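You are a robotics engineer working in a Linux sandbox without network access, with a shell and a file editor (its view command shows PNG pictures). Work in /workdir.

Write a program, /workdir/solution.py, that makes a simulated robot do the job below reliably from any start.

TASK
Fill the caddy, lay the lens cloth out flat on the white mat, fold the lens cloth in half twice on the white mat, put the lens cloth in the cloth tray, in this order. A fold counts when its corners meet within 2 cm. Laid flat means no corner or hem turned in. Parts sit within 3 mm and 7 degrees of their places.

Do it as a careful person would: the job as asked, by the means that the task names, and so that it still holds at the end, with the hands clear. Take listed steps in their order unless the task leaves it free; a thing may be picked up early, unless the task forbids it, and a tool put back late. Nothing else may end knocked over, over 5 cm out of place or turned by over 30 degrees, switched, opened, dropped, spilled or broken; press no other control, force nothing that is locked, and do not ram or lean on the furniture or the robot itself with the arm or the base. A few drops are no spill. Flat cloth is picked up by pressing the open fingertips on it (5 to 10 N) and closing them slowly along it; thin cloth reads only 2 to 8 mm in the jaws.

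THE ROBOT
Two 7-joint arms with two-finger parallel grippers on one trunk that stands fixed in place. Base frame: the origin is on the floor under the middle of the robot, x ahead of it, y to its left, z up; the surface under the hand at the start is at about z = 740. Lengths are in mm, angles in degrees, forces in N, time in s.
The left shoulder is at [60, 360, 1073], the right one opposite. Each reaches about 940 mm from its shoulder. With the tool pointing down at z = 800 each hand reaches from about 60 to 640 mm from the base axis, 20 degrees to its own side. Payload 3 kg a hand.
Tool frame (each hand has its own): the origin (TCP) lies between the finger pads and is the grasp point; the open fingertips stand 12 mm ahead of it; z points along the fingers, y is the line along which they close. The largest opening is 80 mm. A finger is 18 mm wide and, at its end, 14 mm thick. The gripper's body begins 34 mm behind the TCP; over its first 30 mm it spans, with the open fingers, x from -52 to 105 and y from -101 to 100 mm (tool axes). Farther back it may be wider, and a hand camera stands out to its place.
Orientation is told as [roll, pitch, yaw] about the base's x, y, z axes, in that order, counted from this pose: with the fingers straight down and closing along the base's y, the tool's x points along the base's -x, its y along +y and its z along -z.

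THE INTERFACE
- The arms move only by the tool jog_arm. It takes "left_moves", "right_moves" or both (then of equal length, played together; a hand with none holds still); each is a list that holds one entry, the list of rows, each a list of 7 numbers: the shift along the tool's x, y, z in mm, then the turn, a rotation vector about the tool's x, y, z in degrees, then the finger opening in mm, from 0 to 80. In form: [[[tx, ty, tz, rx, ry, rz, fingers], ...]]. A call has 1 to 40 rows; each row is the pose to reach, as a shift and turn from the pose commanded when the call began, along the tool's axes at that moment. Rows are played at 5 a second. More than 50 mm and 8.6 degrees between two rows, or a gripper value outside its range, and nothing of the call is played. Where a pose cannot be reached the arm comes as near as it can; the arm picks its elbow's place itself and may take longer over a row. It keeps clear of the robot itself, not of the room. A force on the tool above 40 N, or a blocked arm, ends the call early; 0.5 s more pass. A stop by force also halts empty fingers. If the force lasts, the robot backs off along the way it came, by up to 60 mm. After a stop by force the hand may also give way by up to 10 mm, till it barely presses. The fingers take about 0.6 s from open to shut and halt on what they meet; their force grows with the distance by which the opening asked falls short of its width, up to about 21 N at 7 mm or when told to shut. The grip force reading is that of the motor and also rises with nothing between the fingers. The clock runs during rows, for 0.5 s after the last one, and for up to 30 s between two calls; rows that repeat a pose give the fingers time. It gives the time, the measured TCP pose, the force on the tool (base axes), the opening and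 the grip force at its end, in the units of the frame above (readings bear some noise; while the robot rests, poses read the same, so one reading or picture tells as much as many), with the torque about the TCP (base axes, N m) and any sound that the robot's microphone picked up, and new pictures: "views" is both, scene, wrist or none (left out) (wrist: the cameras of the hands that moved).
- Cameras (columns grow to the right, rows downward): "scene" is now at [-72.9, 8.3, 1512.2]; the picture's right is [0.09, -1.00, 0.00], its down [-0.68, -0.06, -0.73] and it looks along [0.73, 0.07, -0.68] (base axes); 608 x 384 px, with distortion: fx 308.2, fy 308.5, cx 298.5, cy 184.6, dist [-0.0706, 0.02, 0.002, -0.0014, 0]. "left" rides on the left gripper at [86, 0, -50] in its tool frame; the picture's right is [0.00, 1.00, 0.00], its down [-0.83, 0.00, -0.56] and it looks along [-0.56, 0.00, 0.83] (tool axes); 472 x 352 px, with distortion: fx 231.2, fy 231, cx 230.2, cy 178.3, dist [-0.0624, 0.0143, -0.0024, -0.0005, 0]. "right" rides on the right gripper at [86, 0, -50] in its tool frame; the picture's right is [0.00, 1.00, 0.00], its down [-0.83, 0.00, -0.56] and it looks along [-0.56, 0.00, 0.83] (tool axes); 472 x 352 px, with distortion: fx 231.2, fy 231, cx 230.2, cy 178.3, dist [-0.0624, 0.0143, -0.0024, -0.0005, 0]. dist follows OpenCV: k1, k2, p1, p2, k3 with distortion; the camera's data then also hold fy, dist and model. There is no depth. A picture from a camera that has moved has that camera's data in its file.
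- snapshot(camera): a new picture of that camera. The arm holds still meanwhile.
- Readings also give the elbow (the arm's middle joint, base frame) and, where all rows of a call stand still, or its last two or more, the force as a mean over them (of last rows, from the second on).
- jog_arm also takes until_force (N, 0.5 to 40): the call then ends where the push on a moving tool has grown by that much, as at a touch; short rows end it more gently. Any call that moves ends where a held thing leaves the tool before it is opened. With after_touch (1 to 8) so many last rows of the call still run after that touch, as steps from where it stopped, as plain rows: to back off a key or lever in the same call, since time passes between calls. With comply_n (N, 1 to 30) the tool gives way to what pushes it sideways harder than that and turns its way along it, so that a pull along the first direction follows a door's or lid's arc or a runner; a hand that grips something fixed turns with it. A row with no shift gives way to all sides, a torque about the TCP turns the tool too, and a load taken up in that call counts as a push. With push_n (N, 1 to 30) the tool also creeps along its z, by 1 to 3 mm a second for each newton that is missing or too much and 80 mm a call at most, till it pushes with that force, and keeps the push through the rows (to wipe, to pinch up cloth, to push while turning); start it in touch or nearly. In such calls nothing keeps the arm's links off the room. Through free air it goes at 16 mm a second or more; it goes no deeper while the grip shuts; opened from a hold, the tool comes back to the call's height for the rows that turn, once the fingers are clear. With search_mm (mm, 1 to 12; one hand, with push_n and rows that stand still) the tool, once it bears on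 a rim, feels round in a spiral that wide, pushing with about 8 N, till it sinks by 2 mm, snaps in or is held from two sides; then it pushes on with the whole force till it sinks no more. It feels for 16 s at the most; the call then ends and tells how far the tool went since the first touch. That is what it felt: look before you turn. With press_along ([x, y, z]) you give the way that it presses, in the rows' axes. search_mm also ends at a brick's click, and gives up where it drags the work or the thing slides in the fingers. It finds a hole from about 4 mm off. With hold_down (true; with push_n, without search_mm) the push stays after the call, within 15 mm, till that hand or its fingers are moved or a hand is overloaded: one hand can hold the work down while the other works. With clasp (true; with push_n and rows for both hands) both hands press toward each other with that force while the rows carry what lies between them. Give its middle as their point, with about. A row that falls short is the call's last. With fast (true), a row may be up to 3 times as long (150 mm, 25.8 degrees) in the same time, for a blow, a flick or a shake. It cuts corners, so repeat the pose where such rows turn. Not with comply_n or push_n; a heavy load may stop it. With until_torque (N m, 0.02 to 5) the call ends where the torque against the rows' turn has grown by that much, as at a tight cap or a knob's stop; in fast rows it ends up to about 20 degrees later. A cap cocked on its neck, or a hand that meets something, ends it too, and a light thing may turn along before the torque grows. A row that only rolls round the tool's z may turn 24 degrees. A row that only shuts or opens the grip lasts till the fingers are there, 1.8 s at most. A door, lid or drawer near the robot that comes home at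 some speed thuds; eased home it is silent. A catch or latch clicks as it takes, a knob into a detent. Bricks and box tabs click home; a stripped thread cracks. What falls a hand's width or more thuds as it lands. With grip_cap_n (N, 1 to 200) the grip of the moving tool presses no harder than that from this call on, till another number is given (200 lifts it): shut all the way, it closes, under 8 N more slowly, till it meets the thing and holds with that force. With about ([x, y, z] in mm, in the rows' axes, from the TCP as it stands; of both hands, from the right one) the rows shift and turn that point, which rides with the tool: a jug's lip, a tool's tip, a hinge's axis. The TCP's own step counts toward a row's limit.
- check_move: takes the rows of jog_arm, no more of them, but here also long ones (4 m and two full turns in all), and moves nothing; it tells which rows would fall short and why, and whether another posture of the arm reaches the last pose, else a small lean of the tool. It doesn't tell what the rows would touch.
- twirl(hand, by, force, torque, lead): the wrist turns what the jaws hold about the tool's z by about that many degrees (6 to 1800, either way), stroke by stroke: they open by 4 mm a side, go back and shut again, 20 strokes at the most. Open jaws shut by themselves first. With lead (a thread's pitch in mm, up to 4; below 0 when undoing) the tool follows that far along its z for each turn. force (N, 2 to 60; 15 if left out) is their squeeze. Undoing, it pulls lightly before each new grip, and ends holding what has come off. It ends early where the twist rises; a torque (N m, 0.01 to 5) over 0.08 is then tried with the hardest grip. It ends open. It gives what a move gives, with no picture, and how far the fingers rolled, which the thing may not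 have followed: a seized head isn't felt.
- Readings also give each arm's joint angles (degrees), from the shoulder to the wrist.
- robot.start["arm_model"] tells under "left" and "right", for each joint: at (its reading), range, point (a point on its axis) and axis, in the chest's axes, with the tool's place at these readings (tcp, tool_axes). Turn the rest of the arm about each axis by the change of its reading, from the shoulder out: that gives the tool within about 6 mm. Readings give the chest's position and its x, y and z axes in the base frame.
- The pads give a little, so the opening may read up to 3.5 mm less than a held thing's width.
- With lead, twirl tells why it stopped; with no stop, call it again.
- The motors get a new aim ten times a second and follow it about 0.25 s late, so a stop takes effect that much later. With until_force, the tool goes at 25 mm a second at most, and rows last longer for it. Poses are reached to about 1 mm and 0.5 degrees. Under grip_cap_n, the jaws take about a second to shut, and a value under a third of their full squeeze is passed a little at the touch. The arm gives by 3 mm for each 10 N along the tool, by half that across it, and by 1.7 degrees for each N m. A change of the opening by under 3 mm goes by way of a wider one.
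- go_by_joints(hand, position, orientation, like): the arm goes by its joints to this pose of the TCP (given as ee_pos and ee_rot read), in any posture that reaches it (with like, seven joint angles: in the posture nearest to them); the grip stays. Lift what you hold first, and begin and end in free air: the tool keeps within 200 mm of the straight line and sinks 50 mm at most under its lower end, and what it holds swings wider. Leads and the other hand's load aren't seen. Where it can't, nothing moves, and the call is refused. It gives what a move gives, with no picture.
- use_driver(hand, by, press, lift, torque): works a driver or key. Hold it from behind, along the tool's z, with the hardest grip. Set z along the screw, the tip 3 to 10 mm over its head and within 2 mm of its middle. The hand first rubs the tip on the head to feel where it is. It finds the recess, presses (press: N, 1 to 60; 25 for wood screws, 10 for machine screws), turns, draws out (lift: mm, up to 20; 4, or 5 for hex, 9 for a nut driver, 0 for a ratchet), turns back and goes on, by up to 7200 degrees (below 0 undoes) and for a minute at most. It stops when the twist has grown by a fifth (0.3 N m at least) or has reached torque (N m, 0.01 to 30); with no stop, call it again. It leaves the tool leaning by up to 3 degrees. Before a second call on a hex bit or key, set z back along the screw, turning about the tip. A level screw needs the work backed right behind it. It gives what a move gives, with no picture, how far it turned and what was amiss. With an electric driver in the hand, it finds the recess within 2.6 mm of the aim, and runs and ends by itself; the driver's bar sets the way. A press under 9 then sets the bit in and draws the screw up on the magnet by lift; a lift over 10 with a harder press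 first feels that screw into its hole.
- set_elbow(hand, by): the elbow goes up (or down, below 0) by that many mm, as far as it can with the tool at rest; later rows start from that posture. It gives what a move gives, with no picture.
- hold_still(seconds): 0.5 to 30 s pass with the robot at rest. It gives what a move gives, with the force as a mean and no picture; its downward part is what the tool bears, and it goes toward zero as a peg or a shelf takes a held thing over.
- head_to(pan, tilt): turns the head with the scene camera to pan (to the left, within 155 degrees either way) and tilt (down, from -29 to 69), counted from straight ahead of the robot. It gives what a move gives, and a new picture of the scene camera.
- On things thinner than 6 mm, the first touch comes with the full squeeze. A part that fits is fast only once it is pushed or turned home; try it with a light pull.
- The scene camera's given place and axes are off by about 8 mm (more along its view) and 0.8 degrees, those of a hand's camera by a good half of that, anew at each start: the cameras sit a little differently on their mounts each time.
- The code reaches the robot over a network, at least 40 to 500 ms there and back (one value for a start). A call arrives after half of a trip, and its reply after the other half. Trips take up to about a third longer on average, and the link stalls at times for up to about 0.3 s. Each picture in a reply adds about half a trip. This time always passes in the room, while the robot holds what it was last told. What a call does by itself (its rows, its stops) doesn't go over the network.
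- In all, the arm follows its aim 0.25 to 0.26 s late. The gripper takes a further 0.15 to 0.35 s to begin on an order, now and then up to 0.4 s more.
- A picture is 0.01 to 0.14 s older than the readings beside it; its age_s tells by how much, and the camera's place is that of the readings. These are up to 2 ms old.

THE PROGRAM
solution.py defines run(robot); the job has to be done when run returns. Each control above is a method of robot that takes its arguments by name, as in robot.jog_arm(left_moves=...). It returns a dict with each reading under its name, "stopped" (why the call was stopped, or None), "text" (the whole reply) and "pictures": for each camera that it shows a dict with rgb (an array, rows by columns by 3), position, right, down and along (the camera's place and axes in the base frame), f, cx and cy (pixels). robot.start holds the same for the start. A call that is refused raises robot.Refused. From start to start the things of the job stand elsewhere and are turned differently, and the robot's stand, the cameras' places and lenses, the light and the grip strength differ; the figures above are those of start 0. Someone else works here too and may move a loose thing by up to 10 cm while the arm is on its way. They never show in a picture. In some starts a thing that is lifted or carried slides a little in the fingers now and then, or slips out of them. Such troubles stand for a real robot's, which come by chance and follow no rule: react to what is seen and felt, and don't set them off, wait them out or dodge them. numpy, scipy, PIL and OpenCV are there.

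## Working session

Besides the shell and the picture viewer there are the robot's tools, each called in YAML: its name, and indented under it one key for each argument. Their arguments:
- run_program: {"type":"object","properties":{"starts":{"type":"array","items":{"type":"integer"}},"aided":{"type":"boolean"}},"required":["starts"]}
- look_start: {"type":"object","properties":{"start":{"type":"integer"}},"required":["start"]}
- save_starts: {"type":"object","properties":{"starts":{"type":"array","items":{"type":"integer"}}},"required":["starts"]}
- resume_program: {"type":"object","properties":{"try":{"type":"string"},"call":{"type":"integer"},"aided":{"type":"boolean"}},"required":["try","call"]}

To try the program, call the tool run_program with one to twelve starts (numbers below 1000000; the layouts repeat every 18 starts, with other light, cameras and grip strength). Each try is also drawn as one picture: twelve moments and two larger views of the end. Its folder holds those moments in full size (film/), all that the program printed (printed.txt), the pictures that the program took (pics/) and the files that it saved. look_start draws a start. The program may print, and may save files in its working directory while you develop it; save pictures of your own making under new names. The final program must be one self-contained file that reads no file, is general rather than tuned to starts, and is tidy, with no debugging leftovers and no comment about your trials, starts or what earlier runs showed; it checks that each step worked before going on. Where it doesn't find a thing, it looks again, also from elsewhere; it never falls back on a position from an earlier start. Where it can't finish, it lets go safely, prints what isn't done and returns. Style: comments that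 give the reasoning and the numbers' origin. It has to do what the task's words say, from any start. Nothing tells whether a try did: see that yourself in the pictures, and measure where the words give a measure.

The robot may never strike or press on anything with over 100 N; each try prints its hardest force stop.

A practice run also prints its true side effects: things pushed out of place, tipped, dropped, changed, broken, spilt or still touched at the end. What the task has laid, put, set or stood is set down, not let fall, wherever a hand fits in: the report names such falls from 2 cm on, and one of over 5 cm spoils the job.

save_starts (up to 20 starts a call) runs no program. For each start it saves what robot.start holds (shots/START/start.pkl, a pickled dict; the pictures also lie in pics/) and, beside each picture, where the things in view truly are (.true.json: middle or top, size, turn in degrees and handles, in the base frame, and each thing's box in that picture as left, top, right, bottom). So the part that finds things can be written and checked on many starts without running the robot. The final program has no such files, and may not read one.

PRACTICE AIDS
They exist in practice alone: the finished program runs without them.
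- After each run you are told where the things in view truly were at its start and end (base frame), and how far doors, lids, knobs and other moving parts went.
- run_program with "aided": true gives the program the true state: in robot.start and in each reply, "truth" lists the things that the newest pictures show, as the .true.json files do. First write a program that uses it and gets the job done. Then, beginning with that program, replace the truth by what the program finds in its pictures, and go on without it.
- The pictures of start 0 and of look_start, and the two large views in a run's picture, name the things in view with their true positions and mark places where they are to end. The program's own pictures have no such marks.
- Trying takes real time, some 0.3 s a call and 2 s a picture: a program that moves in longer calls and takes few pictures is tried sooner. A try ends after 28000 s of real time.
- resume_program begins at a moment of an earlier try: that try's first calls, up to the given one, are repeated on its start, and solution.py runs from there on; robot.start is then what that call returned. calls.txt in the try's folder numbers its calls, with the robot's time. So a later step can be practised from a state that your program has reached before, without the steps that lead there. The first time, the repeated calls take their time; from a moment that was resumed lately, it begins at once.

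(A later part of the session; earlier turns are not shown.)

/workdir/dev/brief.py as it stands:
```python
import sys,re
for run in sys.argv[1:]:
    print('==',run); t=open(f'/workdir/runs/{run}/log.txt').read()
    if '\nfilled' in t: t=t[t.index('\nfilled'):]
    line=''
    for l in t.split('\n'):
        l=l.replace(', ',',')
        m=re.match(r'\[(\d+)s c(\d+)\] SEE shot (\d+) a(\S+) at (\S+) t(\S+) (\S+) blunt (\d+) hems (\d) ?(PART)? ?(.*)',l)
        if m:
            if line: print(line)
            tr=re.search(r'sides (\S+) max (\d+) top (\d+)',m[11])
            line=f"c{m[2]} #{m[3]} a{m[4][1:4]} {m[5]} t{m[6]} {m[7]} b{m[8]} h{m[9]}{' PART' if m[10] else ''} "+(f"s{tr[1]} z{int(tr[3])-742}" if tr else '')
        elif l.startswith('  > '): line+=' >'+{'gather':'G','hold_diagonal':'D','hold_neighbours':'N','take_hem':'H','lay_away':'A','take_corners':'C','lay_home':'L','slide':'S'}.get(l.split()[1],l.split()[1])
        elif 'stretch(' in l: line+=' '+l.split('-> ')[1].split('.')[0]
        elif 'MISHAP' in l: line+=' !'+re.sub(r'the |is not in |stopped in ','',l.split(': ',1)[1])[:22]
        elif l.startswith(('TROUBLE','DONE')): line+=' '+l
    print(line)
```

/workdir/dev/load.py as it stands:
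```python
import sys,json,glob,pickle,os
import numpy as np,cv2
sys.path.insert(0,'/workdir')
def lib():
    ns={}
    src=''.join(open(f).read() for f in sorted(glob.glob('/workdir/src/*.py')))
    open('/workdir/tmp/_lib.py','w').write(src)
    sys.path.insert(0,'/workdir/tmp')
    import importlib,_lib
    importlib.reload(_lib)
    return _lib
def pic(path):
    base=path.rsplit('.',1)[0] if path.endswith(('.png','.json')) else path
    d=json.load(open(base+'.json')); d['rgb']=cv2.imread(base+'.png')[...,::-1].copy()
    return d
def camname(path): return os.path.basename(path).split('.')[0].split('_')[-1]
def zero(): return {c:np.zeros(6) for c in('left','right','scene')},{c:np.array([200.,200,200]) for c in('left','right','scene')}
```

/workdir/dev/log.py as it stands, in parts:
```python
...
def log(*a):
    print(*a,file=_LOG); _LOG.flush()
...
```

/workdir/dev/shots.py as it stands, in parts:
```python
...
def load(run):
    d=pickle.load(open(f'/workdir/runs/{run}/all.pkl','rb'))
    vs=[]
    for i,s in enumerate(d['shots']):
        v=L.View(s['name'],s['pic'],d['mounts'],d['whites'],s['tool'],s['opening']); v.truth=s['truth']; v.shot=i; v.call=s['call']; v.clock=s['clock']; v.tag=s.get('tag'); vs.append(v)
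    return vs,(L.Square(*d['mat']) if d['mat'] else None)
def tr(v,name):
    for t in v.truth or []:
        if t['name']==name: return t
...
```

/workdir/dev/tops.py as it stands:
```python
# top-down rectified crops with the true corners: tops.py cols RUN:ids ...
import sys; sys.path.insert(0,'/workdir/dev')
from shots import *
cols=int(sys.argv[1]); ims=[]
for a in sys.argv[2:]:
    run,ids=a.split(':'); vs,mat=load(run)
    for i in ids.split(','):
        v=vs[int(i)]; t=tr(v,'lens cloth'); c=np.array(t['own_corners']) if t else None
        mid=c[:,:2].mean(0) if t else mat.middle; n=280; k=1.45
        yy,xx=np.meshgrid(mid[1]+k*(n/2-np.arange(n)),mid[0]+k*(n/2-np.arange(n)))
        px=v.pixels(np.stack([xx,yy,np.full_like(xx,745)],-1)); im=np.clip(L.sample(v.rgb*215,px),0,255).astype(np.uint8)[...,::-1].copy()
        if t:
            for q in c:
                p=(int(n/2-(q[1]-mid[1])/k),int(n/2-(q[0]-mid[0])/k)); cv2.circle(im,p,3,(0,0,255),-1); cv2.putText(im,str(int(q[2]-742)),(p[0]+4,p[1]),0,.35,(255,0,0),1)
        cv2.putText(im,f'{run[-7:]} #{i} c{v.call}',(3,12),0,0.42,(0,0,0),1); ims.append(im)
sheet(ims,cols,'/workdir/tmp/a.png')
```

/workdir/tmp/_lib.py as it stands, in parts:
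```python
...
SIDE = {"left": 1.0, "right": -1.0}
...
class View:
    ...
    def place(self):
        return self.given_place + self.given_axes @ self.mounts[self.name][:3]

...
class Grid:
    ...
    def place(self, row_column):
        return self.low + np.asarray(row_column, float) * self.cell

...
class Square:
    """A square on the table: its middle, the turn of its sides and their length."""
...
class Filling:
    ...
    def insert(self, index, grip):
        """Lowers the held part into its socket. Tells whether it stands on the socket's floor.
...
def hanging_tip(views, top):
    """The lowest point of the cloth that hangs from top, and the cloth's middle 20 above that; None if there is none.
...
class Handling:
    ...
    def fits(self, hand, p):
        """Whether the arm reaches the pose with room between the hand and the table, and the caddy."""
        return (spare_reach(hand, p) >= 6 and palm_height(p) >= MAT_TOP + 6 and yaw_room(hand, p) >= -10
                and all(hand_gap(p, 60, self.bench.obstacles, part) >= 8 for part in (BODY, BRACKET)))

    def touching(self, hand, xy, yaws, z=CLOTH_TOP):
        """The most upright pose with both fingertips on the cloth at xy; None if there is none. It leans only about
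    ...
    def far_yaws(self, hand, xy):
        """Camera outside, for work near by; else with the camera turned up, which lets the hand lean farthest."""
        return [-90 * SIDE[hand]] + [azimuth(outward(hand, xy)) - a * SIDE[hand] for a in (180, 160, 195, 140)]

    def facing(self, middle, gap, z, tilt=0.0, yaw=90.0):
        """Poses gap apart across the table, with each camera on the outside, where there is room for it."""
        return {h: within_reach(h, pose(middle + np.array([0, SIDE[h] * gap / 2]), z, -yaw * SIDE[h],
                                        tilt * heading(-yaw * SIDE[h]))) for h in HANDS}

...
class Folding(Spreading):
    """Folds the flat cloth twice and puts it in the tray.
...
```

```bash
cd /workdir; python3 dev/brief.py 079_start{0,1,2,3,6,9,11,13} | cut -c1-200
```

```text
== 079_start0
c88 #33 a.19 [628,-221] t-29 [169,132] b84 h0 s[83,95,22,150] z60 >G >D !cloth fingers [1.7,0.0
c122 #42 a.28 [751,63] t-30 [211,147] b64 h0 s[13,96,112,3] z62 >G >D 378 >N 240 >L
c167 #52 a.57 [594,82] t-1 [194,261] b32 h1 s[245,190,246,210] z15 >S
c174 #53 a.83 [701,64] t5 [286,259] b52 h0 s[236,225,248,241] z22 >G >D !cloth fingers [1.9,0.0
c205 #62 a.21 [760,73] t-39 [191,132] b58 h0 s[44,102,138,24] z63 >G >D 272 280 275 !no two opposite corner
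c264 #79 a.21 [730,73] t31 [126,168] b39 h0 s[151,120,61,14] z50 >G >D 365 >N 256 >L
c307 #89 a.59 [591,86] t-1 [187,273] b39 h1 s[275,187,263,203] z6 >S
c314 #90 a.90 [723,82] t-0 [281,272] b21 h4 s[273,275,256,269] z9 >H 233 >L
c329 #91 a.71 [634,88] t2 [214,284] b23 h2 s[271,150,272,159] z15 >S
c336 #92 a.92 [726,82] t-1 [279,272] b18 h4 s[274,271,266,266] z10 >fold_first
c348 #93 a.46 [661,83] t-0 [141,276] b15 h2 s[274,2,276,4] z9 >fold_second TROUBLE dev time cap
== 079_start1
c86 #33 a.31 [585,-506] t-41 [236,145] b90 h0 s[206,100,75,201] z46 >G >D 376 >N 247 >L
c131 #43 a.54 [582,-233] t12 [191,267] b61 h1 s[267,204,237,194] z12 >S !row 13 (right hand): f !row 13 (right hand): f
c141 #45 a.63 [583,-236] t12 [226,267] b60 h1 s[271,206,229,187] z14 >G >D !cloth fingers [1.5,0.1
c184 #58 a.23 [682,-229] t23 [153,187] b61 h0 s[92,43,134,181] z50 >G >D 361 >N 227 >L
c228 #68 a.41 [566,-240] t10 [161,252] b63 h0 s[201,243,208,225] z29
c230 #69 a.45 [555,-243] t11 [180,251] b69 h0 s[201,243,208,225] z29 >G >D 376 >N 233 >L
c274 #79 a.36 [573,-262] t20 [163,242] b63 h0 s[234,198,172,175] z17
c276 #80 a.39 [566,-265] t21 [180,243] b79 h0 s[234,198,172,175] z17 >G >D !cloth fingers [1.1,2.3
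c298 #85 a.17 [752,-192] t-33 [143,135] b35 h0 s[124,95,110,85] z58 >G >D 369 >N TROUBLE dev time cap
== 079_start2
c92 #33 a.21 [628,-191] t8 [125,185] b71 h0 s[113,77,79,186] z70 >G >D 340 >N 217 >L
c135 #43 a.60 [614,103] t0 [226,256] b42 h0 s[261,204,210,232] z33
c138 #44 a.60 [612,103] t0 [226,256] b42 h0 s[261,204,210,232] z33 >G !cloth fingers [79.5,0.
c146 #45 a.61 [612,104] t1 [224,256] b40 h0 s[261,204,211,229] z33 >G !cloth fingers [79.5,0.
c154 #46 a.61 [611,104] t1 [222,256] b40 h0 s[263,204,208,227] z33 >G >D !cloth fingers [0.1,1.7
c185 #55 a.20 [736,74] t-45 [143,143] b50 h0 s[45,111,134,54] z57 >G >D 372 >N 238 >L
c230 #65 a.71 [608,106] t-3 [227,273] b40 h1 s[257,214,272,226] z7 >S
c237 #66 a.91 [726,82] t0 [280,272] b18 h4 s[261,265,273,266] z15 >H 238 >L
c251 #67 a.74 [635,94] t5 [225,292] b24 h2 s[267,202,269,223] z28 >S
c258 #68 a.90 [729,85] t1 [276,272] b16 h4 s[263,264,271,261] z17 >fold_first
c270 #69 a.46 [661,81] t1 [144,279] b16 h2 s[272,6,270,3] z10 >fold_second
c287 #70 a.24 [653,121] t5 [148,153] b43 h0 s[14,24,20,13] z27 >stow >slide_tray
c301 #73 a.24 [653,121] t4 [149,153] b44 h0 s[14,24,20,13] z27 >stow
c310 #74 a.23 [666,-218] t-43 [150,147] b35 h0 s[17,18,16,17] z38 >slide_tray DONE c320 765s
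== 079_start3
c88 #33 a.31 [569,-99] t38 [151,210] b64 h0 s[159,83,68,138] z47 >G >D 381 >N 263 >L
c132 #43 a.58 [591,211] t-2 [181,276] b37 h1 s[263,202,265,204] z7 >S !row 14 (left hand): fo !row 14 (left hand): fo
c142 #45 a.67 [596,207] t0 [214,268] b40 h1 s[261,196,266,209] z11 >G >D 375 >N 239 >L
c193 #57 a.59 [587,214] t4 [192,278] b54 h1 s[264,199,268,201] z5 >S !row 15 (left hand): fo !row 15 (left hand): fo
c201 #58 a.69 [606,212] t3 [230,267] b43 h1 s[261,201,269,212] z12 >G >D 360 >N 226 >L
c246 #68 a.65 [603,196] t1 [203,275] b39 h1 s[260,201,272,191] z6 >S !row 13 (left hand): fo !row 13 (left hand): fo
c254 #69 a.70 [609,198] t1 [221,272] b38 h1 s[254,210,274,195] z8 >G >D 371 >N 231 >L
c300 #79 a.70 [601,203] t9 [228,275] b68 h1 s[253,230,271,217] z7 >S
c307 #80 a.89 [724,188] t1 [283,266] b42 h3 s[258,246,268,275] z20 >H 228 >L
c322 #81 a.73 [638,192] t2 [220,283] b20 h2 s[258,182,269,177] z24 >S
c329 #82 a.91 [728,182] t0 [279,271] b21 h2 s[260,260,270,267] z13 >G >D TROUBLE dev time cap
== 079_start6
c91 #33 a.18 [602,-94] t-45 [199,109] b61 h0 s[87,88,54,166] z58 >G >D 303 375 >N !cloth fingers [0.0,2.1
c145 #48 a.49 [663,91] t-0 [195,384] b178 h1 s[271,237,246,268] z12 >G >D 366 >N 250 >L
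c188 #58 a.62 [596,187] t-6 [200,274] b49 h1 s[208,270,207,260] z10 >S
c195 #59 a.82 [696,171] t1 [293,259] b78 h1 s[274,258,228,251] z17 >G >D 397 >N 256 >L
c239 #69 a.54 [593,224] t4 [217,230] b50 h0 s[201,183,181,225] z17
c241 #70 a.56 [590,224] t4 [224,230] b51 h0 s[201,183,181,225] z17 >G >D 374 >N 234 >L
c285 #80 a.67 [594,221] t9 [226,276] b78 h1 s[273,199,246,230] z7 >S
c292 #81 a.88 [720,190] t-0 [281,268] b29 h4 s[272,275,259,255] z12 >H TROUBLE dev time cap
== 079_start9
c112 #42 a.21 [622,-91] t17 [137,194] b67 h0 s[122,86,96,203] z78 >G >D !cloth fingers [0.0,3.3
c143 #51 a.17 [685,167] t-10 [133,161] b62 h0 s[55,121,144,120] z66 >G >D 372 >N !cloth fingers [0.0,1.5
c191 #64 a.55 [603,75] t-35 [197,294] b118 h1 s[196,130,131,270] z34 >G >D 349 >N 252 >L
c235 #74 a.63 [597,205] t4 [198,273] b42 h1 s[205,256,198,265] z10 >S
c242 #75 a.91 [723,185] t-1 [278,274] b22 h4 s[256,258,272,257] z11 >H 237 >L
c255 #76 a.73 [632,189] t4 [223,288] b28 h2 s[184,261,144,261] z16 >S
c262 #77 a.86 [717,194] t-5 [279,269] b30 h3 s[249,243,273,255] z19 >G >D 376 >N 248 >L
c307 #87 a.72 [611,207] t1 [221,277] b37 h1 s[265,217,271,220] z7 >S
c314 #88 a.91 [724,186] t-1 [280,272] b16 h4 s[254,270,274,273] z12 >fold_first
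c329 #89 a.46 [661,181] t0 [140,276] b14 h2 s[272,7,273,5] z9 >fold_second
c346 #90 a.24 [658,211] t4 [144,152] b39 h0 s[12,17,12,13] z31 >stow >slide_tray TROUBLE dev time cap
== 079_start11
c86 #33 a.30 [588,-168] t-23 [225,166] b93 h0 s[132,75,119,109] z47 >G >D 374 >N 260 >L
c130 #43 a.53 [586,106] t1 [171,268] b33 h1 s[201,265,199,265] z9 >S !row 21 (left hand): fo !row 21 (left hand): fo
c140 #45 a.76 [621,106] t-5 [260,260] b40 h1 s[220,248,232,261] z7 >G >D !cloth fingers [1.9,0.0
c171 #54 a.20 [738,63] t-20 [160,144] b54 h0 s[83,77,35,139] z62 >G >D !cloth fingers [0.1,5.0
c202 #63 a.16 [679,111] t42 [128,157] b44 h0 s[83,111,105,140] z65 >G >D 369 >N 264 >L
c246 #73 a.58 [589,105] t-1 [188,271] b42 h1 s[268,215,253,205] z11 >S
c253 #74 a.87 [699,70] t5 [286,263] b27 h3 s[260,267,245,264] z14 >G >D !cloth fingers [0.0,1.9
c284 #83 a.16 [716,96] t2 [128,138] b43 h0 s[77,91,44,38] z63 >G >D 293 TROUBLE dev time cap
== 079_start13
c87 #33 a.28 [549,-60] t-45 [218,159] b102 h0 s[205,77,85,202] z50 >G >D 376 >N 262 >L
c131 #43 a.58 [589,258] t3 [188,273] b47 h1 s[194,262,200,265] z9 >S !row 16 (left hand): fo !row 16 (left hand): fo
c141 #45 a.68 [592,258] t2 [220,270] b53 h1 s[184,250,207,262] z13 >G >D 380 >N 241 >L
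c191 #57 a.63 [601,246] t-2 [196,276] b32 h1 s[205,261,212,265] z9 >S !row 12 (left hand): fo !row 12 (left hand): fo
c199 #58 a.67 [596,248] t1 [216,266] b44 h1 s[203,258,212,266] z9 >G >D 383 >N 267 >L
c253 #72 a.62 [595,251] t1 [190,279] b23 h2 s[271,140,275,145] z12 >S
c260 #73 a.65 [748,250] t-9 [219,268] b30 h1 s[252,145,271,145] z20 >G >D 389 >N 248 >L
c307 #84 a.32 [570,293] t0 [190,212] b148 h0 s[166,210,253,223] z17
c309 #85 a.31 [548,320] t43 [278,142] b121 h0 s[166,210,253,223] z17 >G >D 379 >N 254 >L
c354 #95 a.70 [596,265] t13 [245,274] b86 h1 s[199,275,243,258] z7 >S
c361 #96 a.86 [724,239] t0 [282,268] b64 h2 s[268,263,231,263] z15 >H TROUBLE dev time cap
```

```bash
cd /workdir; grep -E "^13[4-8]\b" runs/079_start3/calls.txt | cut -c1-400; grep -E "^13[4-8] " runs/079_start3/joints.txt | sed 's/, /,/g'| cut -c1-150;  grep -E "^13[4-6] " runs/079_start11/joints.txt | sed 's/, /,/g'| cut -c1-150; python3 dev/tops.py 6 079_start3:43,45,79,80,81,82 079_start0:52,53,89,90,91,92 079_start9:74,75,76,77,87,88 079_start11:43,45,73,74 079_start6:58,59
```

```text
134 261.0 s jog_arm
135 262.2 s jog_arm
136 265.4 s jog_arm
137 266.4 s jog_arm
138 268.9 s jog_arm
134 261 jog_ ([665,214,792],[-17,41,30,113,-44,29,42]) ([461,-183,1029],[47,-17,-23,142,-8,54,10])
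135 262 jog_ ([665,215,763],[-16,45,28,111,-48,27,45]) ([461,-183,1029],[47,-17,-23,142,-8,54,10])
136 265 jog_ ([720,206,756],[-13,52,28,98,-44,33,40]) ([461,-183,1029],[47,-17,-23,142,-8,54,10])
137 266 jog_ ([720,205,755],[-13,52,28,98,-44,33,40]) ([461,-183,1029],[47,-17,-23,142,-8,54,10])
138 269 jog_ ([720,326,900],[-32,35,38,107,-32,41,22]) ([462,-302,1031],[38,-25,-29,148,-14,55,0])
134 291 jog_ ([771,93,756],[14,58,7,83,-28,25,41]) ([460,-289,1031],[23,-22,-12,148,-6,54,-6])
135 292 jog_ ([770,92,756],[14,58,7,83,-28,25,41]) ([460,-289,1030],[23,-22,-12,148,-6,54,-6])
136 295 jog_ ([771,213,900],[1,36,12,99,-21,29,26]) ([460,-410,1030],[15,-24,-22,148,-10,55,-19])
```

View /workdir/tmp/a.png

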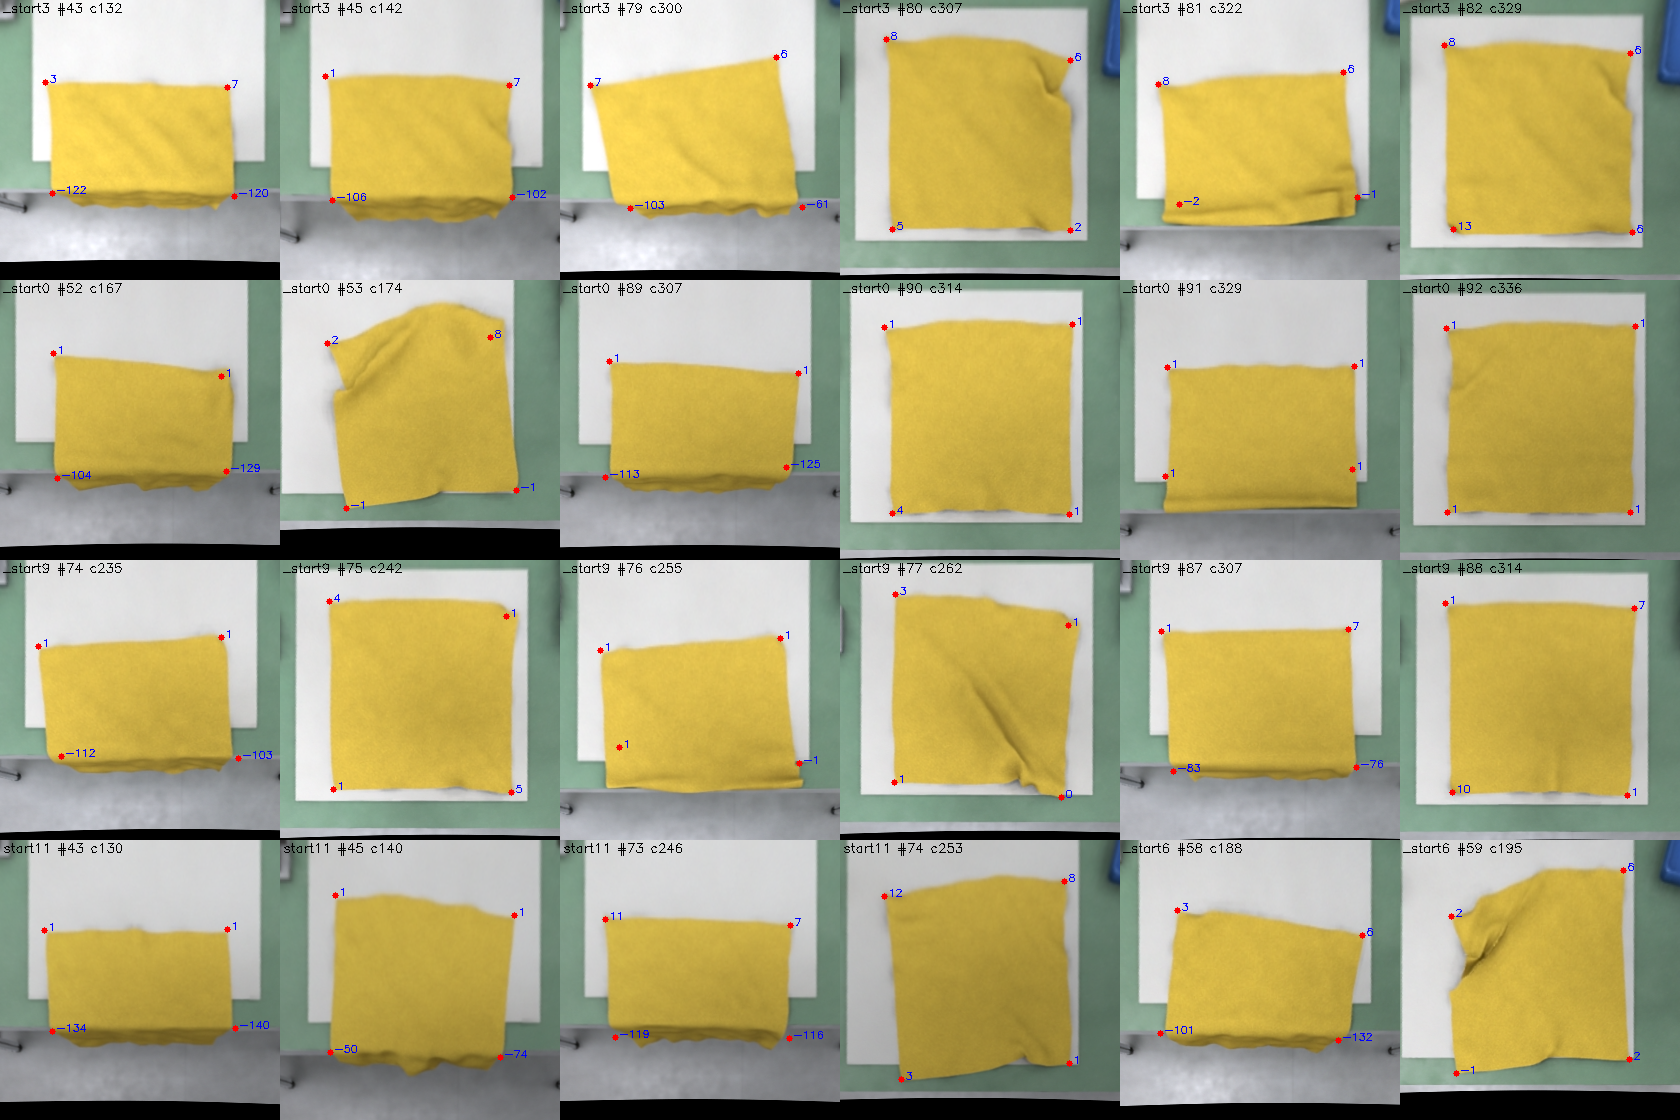

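```bash
cd /workdir; python3 - <<'E'
import re,glob
for f in sorted(glob.glob('runs/079_*/log.txt')):
    L=open(f).read().split('\n'); cur=[]
    for l in L:
        if '> hold_diagonal' in l: cur=[]
        if 'tip shot' in l: cur.append(l.strip()[9:].replace(', ',','))
        if 'MISHAP' in l and 'hold_diagonal' in l and 'fingers' in l: print(f[9:16],' | '.join(cur[-4:]),l[-11:])
E
python3 dev/shots.py tmp/a.png 6 0.55 079_start0:35,37,39,41,55,61 079_start11:47,53,56,62,76,82 079_start9:44,50 079_start2:48,54 079_start1:51,57
```

```text
start0/ 35 [693,104,1028] [700,84,1033] | 37 [695,103,1031] [697,87,1033] | 39 [661,17,887] [659,-59,896] | 41 [652,-66,896] [655,-59,896]  [1.7, 0.0]
start0/ 55 [691,-78,1004] [644,26,1015] | 57 [696,-78,1007] [701,-36,1015] | 59 [697,-78,1007] [702,-35,1015] | 61 [697,-77,1007] [703,-35,1015]  [1.9, 0.0]
start1/ 51 [609,-181,918] [603,-167,911] | 53 [610,-167,920] [603,-156,913] | 55 [610,-167,917] [604,-150,913] | 57 [610,-167,917] [605,-150,913]  [1.5, 0.1]
start1/ 82 [633,-99,902] [626,-94,901] | 84 [626,-99,905] [625,-98,900]  [1.1, 2.3]
start11 47 [652,-75,966] [599,-64,978] | 49 [653,-71,959] [615,-75,978] | 51 [655,-70,956] [608,-69,977] | 53 [655,-69,956] [608,-69,977]  [1.9, 0.0]
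start11 56 [695,57,1139] [680,75,1142] | 58 [693,114,1130] [681,74,1142] | 60 [694,113,1130] [681,74,1142] | 62 [695,113,1130] [680,75,1142]  [0.1, 5.0]
start11 76 [615,-7,983] [611,-21,981] | 78 [614,-12,983] [611,-22,981] | 80 [618,-11,983] [616,-26,981] | 82 [619,-13,981] [619,-27,980]  [0.0, 1.9]
start2/ 48 [619,-36,876] [603,-36,879] | 50 [611,-21,881] [609,-35,878] | 52 [611,-21,884] [607,-38,879] | 54 [607,-34,884] [605,-40,878]  [0.1, 1.7]
start9/ 44 [684,88,1088] [708,35,1125] | 46 [682,93,1097] [708,34,1125] | 48 [675,88,1100] [707,34,1124] | 50 [675,90,1100] [707,33,1125]  [0.0, 3.3]
```

View /workdir/tmp/a.png

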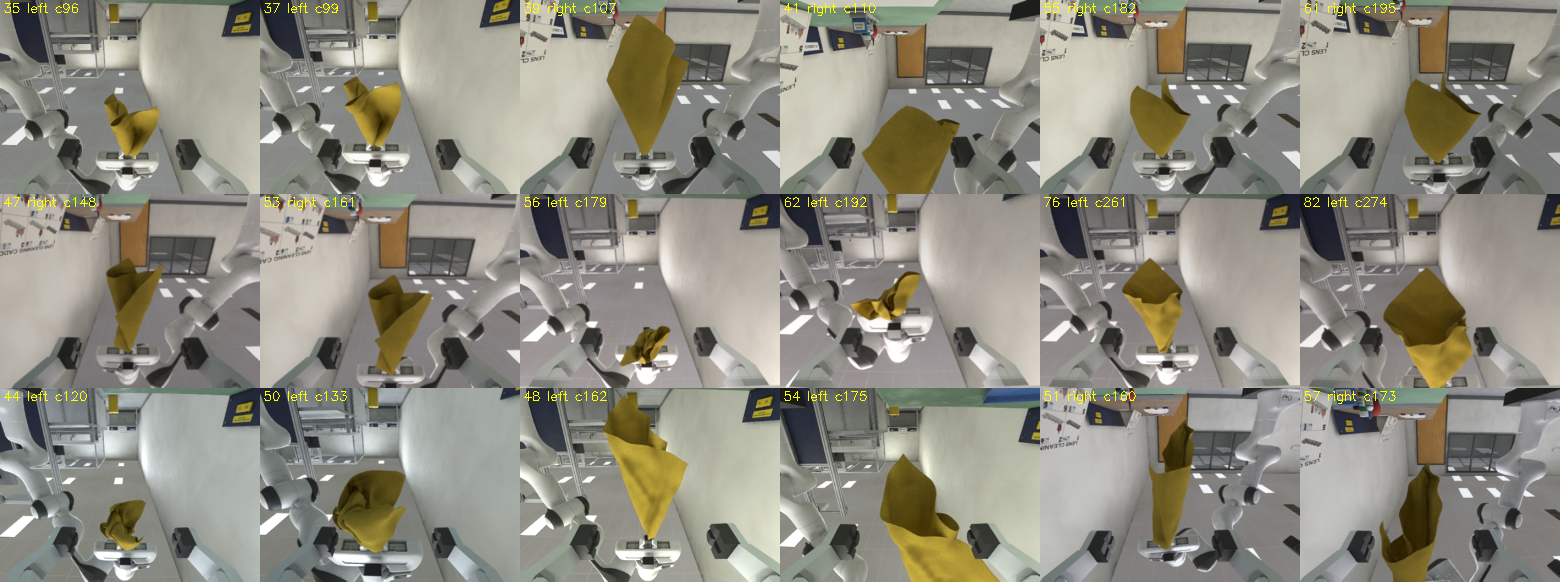

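```bash
cd /workdir; cat > dev/t_tip2.py <<'E'
import sys,re,ast,pickle; sys.path.insert(0,'/workdir/dev')
from shots import *
from multiprocessing import Pool
def job(run):
    vs,mat=load(run); log=open(f'/workdir/runs/{run}/log.txt').read()
    J={}
    for l in open(f'/workdir/runs/{run}/joints.txt'):
        m=re.findall(r'\(\[(.*?)\]',l); J[int(l.split()[0])]=[np.array(eval(x),float) for x in m]
    ids=[int(x) for x in re.findall(r'tip shot (\d+)',log)]; out=[]
    for a in ids:
        if a+2 in ids and vs[a].name==vs[a+2].name and not (a-2 in ids and vs[a-2].name==vs[a].name):
            h=vs[a].name; c=max(k for k in J if k<=vs[a].call); top=J[c][1 if h=='left' else 0]
            t=tr(vs[a+2],'lens cloth')
            if not t: continue
            true=np.array(min(t['own_corners'],key=lambda c:c[2]),float)
            r=[L.hanging_tip(v,top) for v in ([vs[a+1],vs[a+2]],[vs[a+1],vs[a],vs[a+2]])]
            retry=a+4 in ids and vs[a+4].name==h
            s=-L.SIDE[h]
            out.append((run,a,retry,top[2]-true[2],*[None if q is None else np.r_[(q[0]-true)*[1,s,1],(q[1]-true)*[1,s,1]] for q in r]))
    return out
if __name__=='__main__':
    runs=[f'079_start{i}' for i in (0,1,2,3,6,9,11,13)]+[f'078_start{i}' for i in (1,3,5,8,10,13,15)]
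    R=sum(Pool(4).map(job,runs),[]); pickle.dump(R,open('/workdir/tmp/tips.pkl','wb'))
    for name,sel in (('short',[r for r in R if r[3]<290]),('long',[r for r in R if r[3]>=290])):
        print(name,len(sel),'retries',sum(r[2] for r in sel))
        for k in (4,5):
            E=np.array([r[k] for r in sel if r[k] is not None]); print(k,len(E),*[np.percentile(E[:,j],[5,25,50,75,95]).round().astype(int).tolist() for j in (0,1,2,4)])
        print('  misses',[r[4][[0,1,2,4]].round().astype(int).tolist() for r in sel if r[2] and r[4] is not None])
E
nproc; time python3 dev/t_tip2.py
```

```text
2
short 71 retries 15
4 71 [-27, -5, -1, 5, 36] [-84, -36, -8, 0, 9] [-31, -12, 1, 4, 7] [-75, -26, -7, 3, 20]
5 71 [-27, -5, -1, 6, 37] [-83, -25, -8, -1, 7] [-29, -10, 1, 5, 10] [-74, -25, -9, 3, 22]
  misses [[-5, -41, -8, -26], [9, -6, 4, -12], [-25, -60, -28, -45], [38, 2, -21, 19], [13, -39, -12, -22], [3, -11, 2, -24], [23, -42, 2, -44], [57, -7, -8, 2], [-18, -72, -27, -63], [17, -4, 6, -3], [-41, 45, -13, 55], [-4, -124, -26, -113], [-11, -14, -51, -2], [-18, -39, -38, -25], [46, -80, -1, -74]]
long 67 retries 6
4 67 [-4, -1, 2, 5, 12] [-30, -14, -6, -1, 6] [-3, 2, 4, 5, 9] [-29, -14, -5, 2, 14]
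5 67 [-5, -1, 1, 3, 11] [-17, -9, -4, 1, 6] [3, 4, 5, 7, 11] [-22, -11, -3, 4, 14]
  misses [[8, -11, 5, -19], [2, -14, 3, -20], [13, -4, 10, 2], [6, -20, -3, -12], [13, -5, 10, -12], [8, -2, 6, -9]]
real	1m2.549s
user	1m54.019s
sys	0m8.779s
```

```bash
cd /workdir; cat > dev/t_reach.py <<'E'
import sys,pickle; sys.path.insert(0,'/workdir/dev')
from shots import *
class B: pass
for run in ('079_start0','079_start3','079_start13','079_start1'):
    d=pickle.load(open(f'/workdir/runs/{run}/all.pkl','rb')); k=pickle.load(open(f'/workdir/runs/{run}/bench.pkl','rb'))
    b=B(); b.arms=None; b.mat=L.Square(*d['mat']); b.obstacles=k['obstacles']; b.tray=L.Square(*k['tray'],190)
    f=L.Folding(b); y=f.place[1]
    pin=max(x for x in range(650,900,5) if all(f.touching(h,np.array([x,y+L.SIDE[h]*120]),[-90*L.SIDE[h]]) is not None for h in L.HANDS))
    end=max(x for x in range(650,900,5) if all(f.fits(h,p) for h,p in f.facing(np.array([x,y]),240,L.MAT_TOP+45,5).items()))
    pull=max(x for x in range(750,950,5) if f.touching(f.near_hand,np.array([x,y]),[0,-180*L.SIDE[f.near_hand]]) is not None)
    two=max(x for x in range(700,950,5) if all(f.touching(h,np.array([x,y+L.SIDE[h]*115]),f.far_yaws(h,np.array([x,y+L.SIDE[h]*115]))) is not None for h in L.HANDS))
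    print(b.mat.middle.round(),'pinch',pin,'end',end,'pull',pull,'two',two)
E
python3 dev/t_reach.py
```

```text
[740. 100.] pinch 805 end 750 pull 890 two 875
[740. 200.] pinch 765 end 750 pull 920 two 825
[740. 250.] pinch 735 end 750 pull 930 two 795
[ 739. -199.] pinch 745 end 750 pull 925 two 795
```

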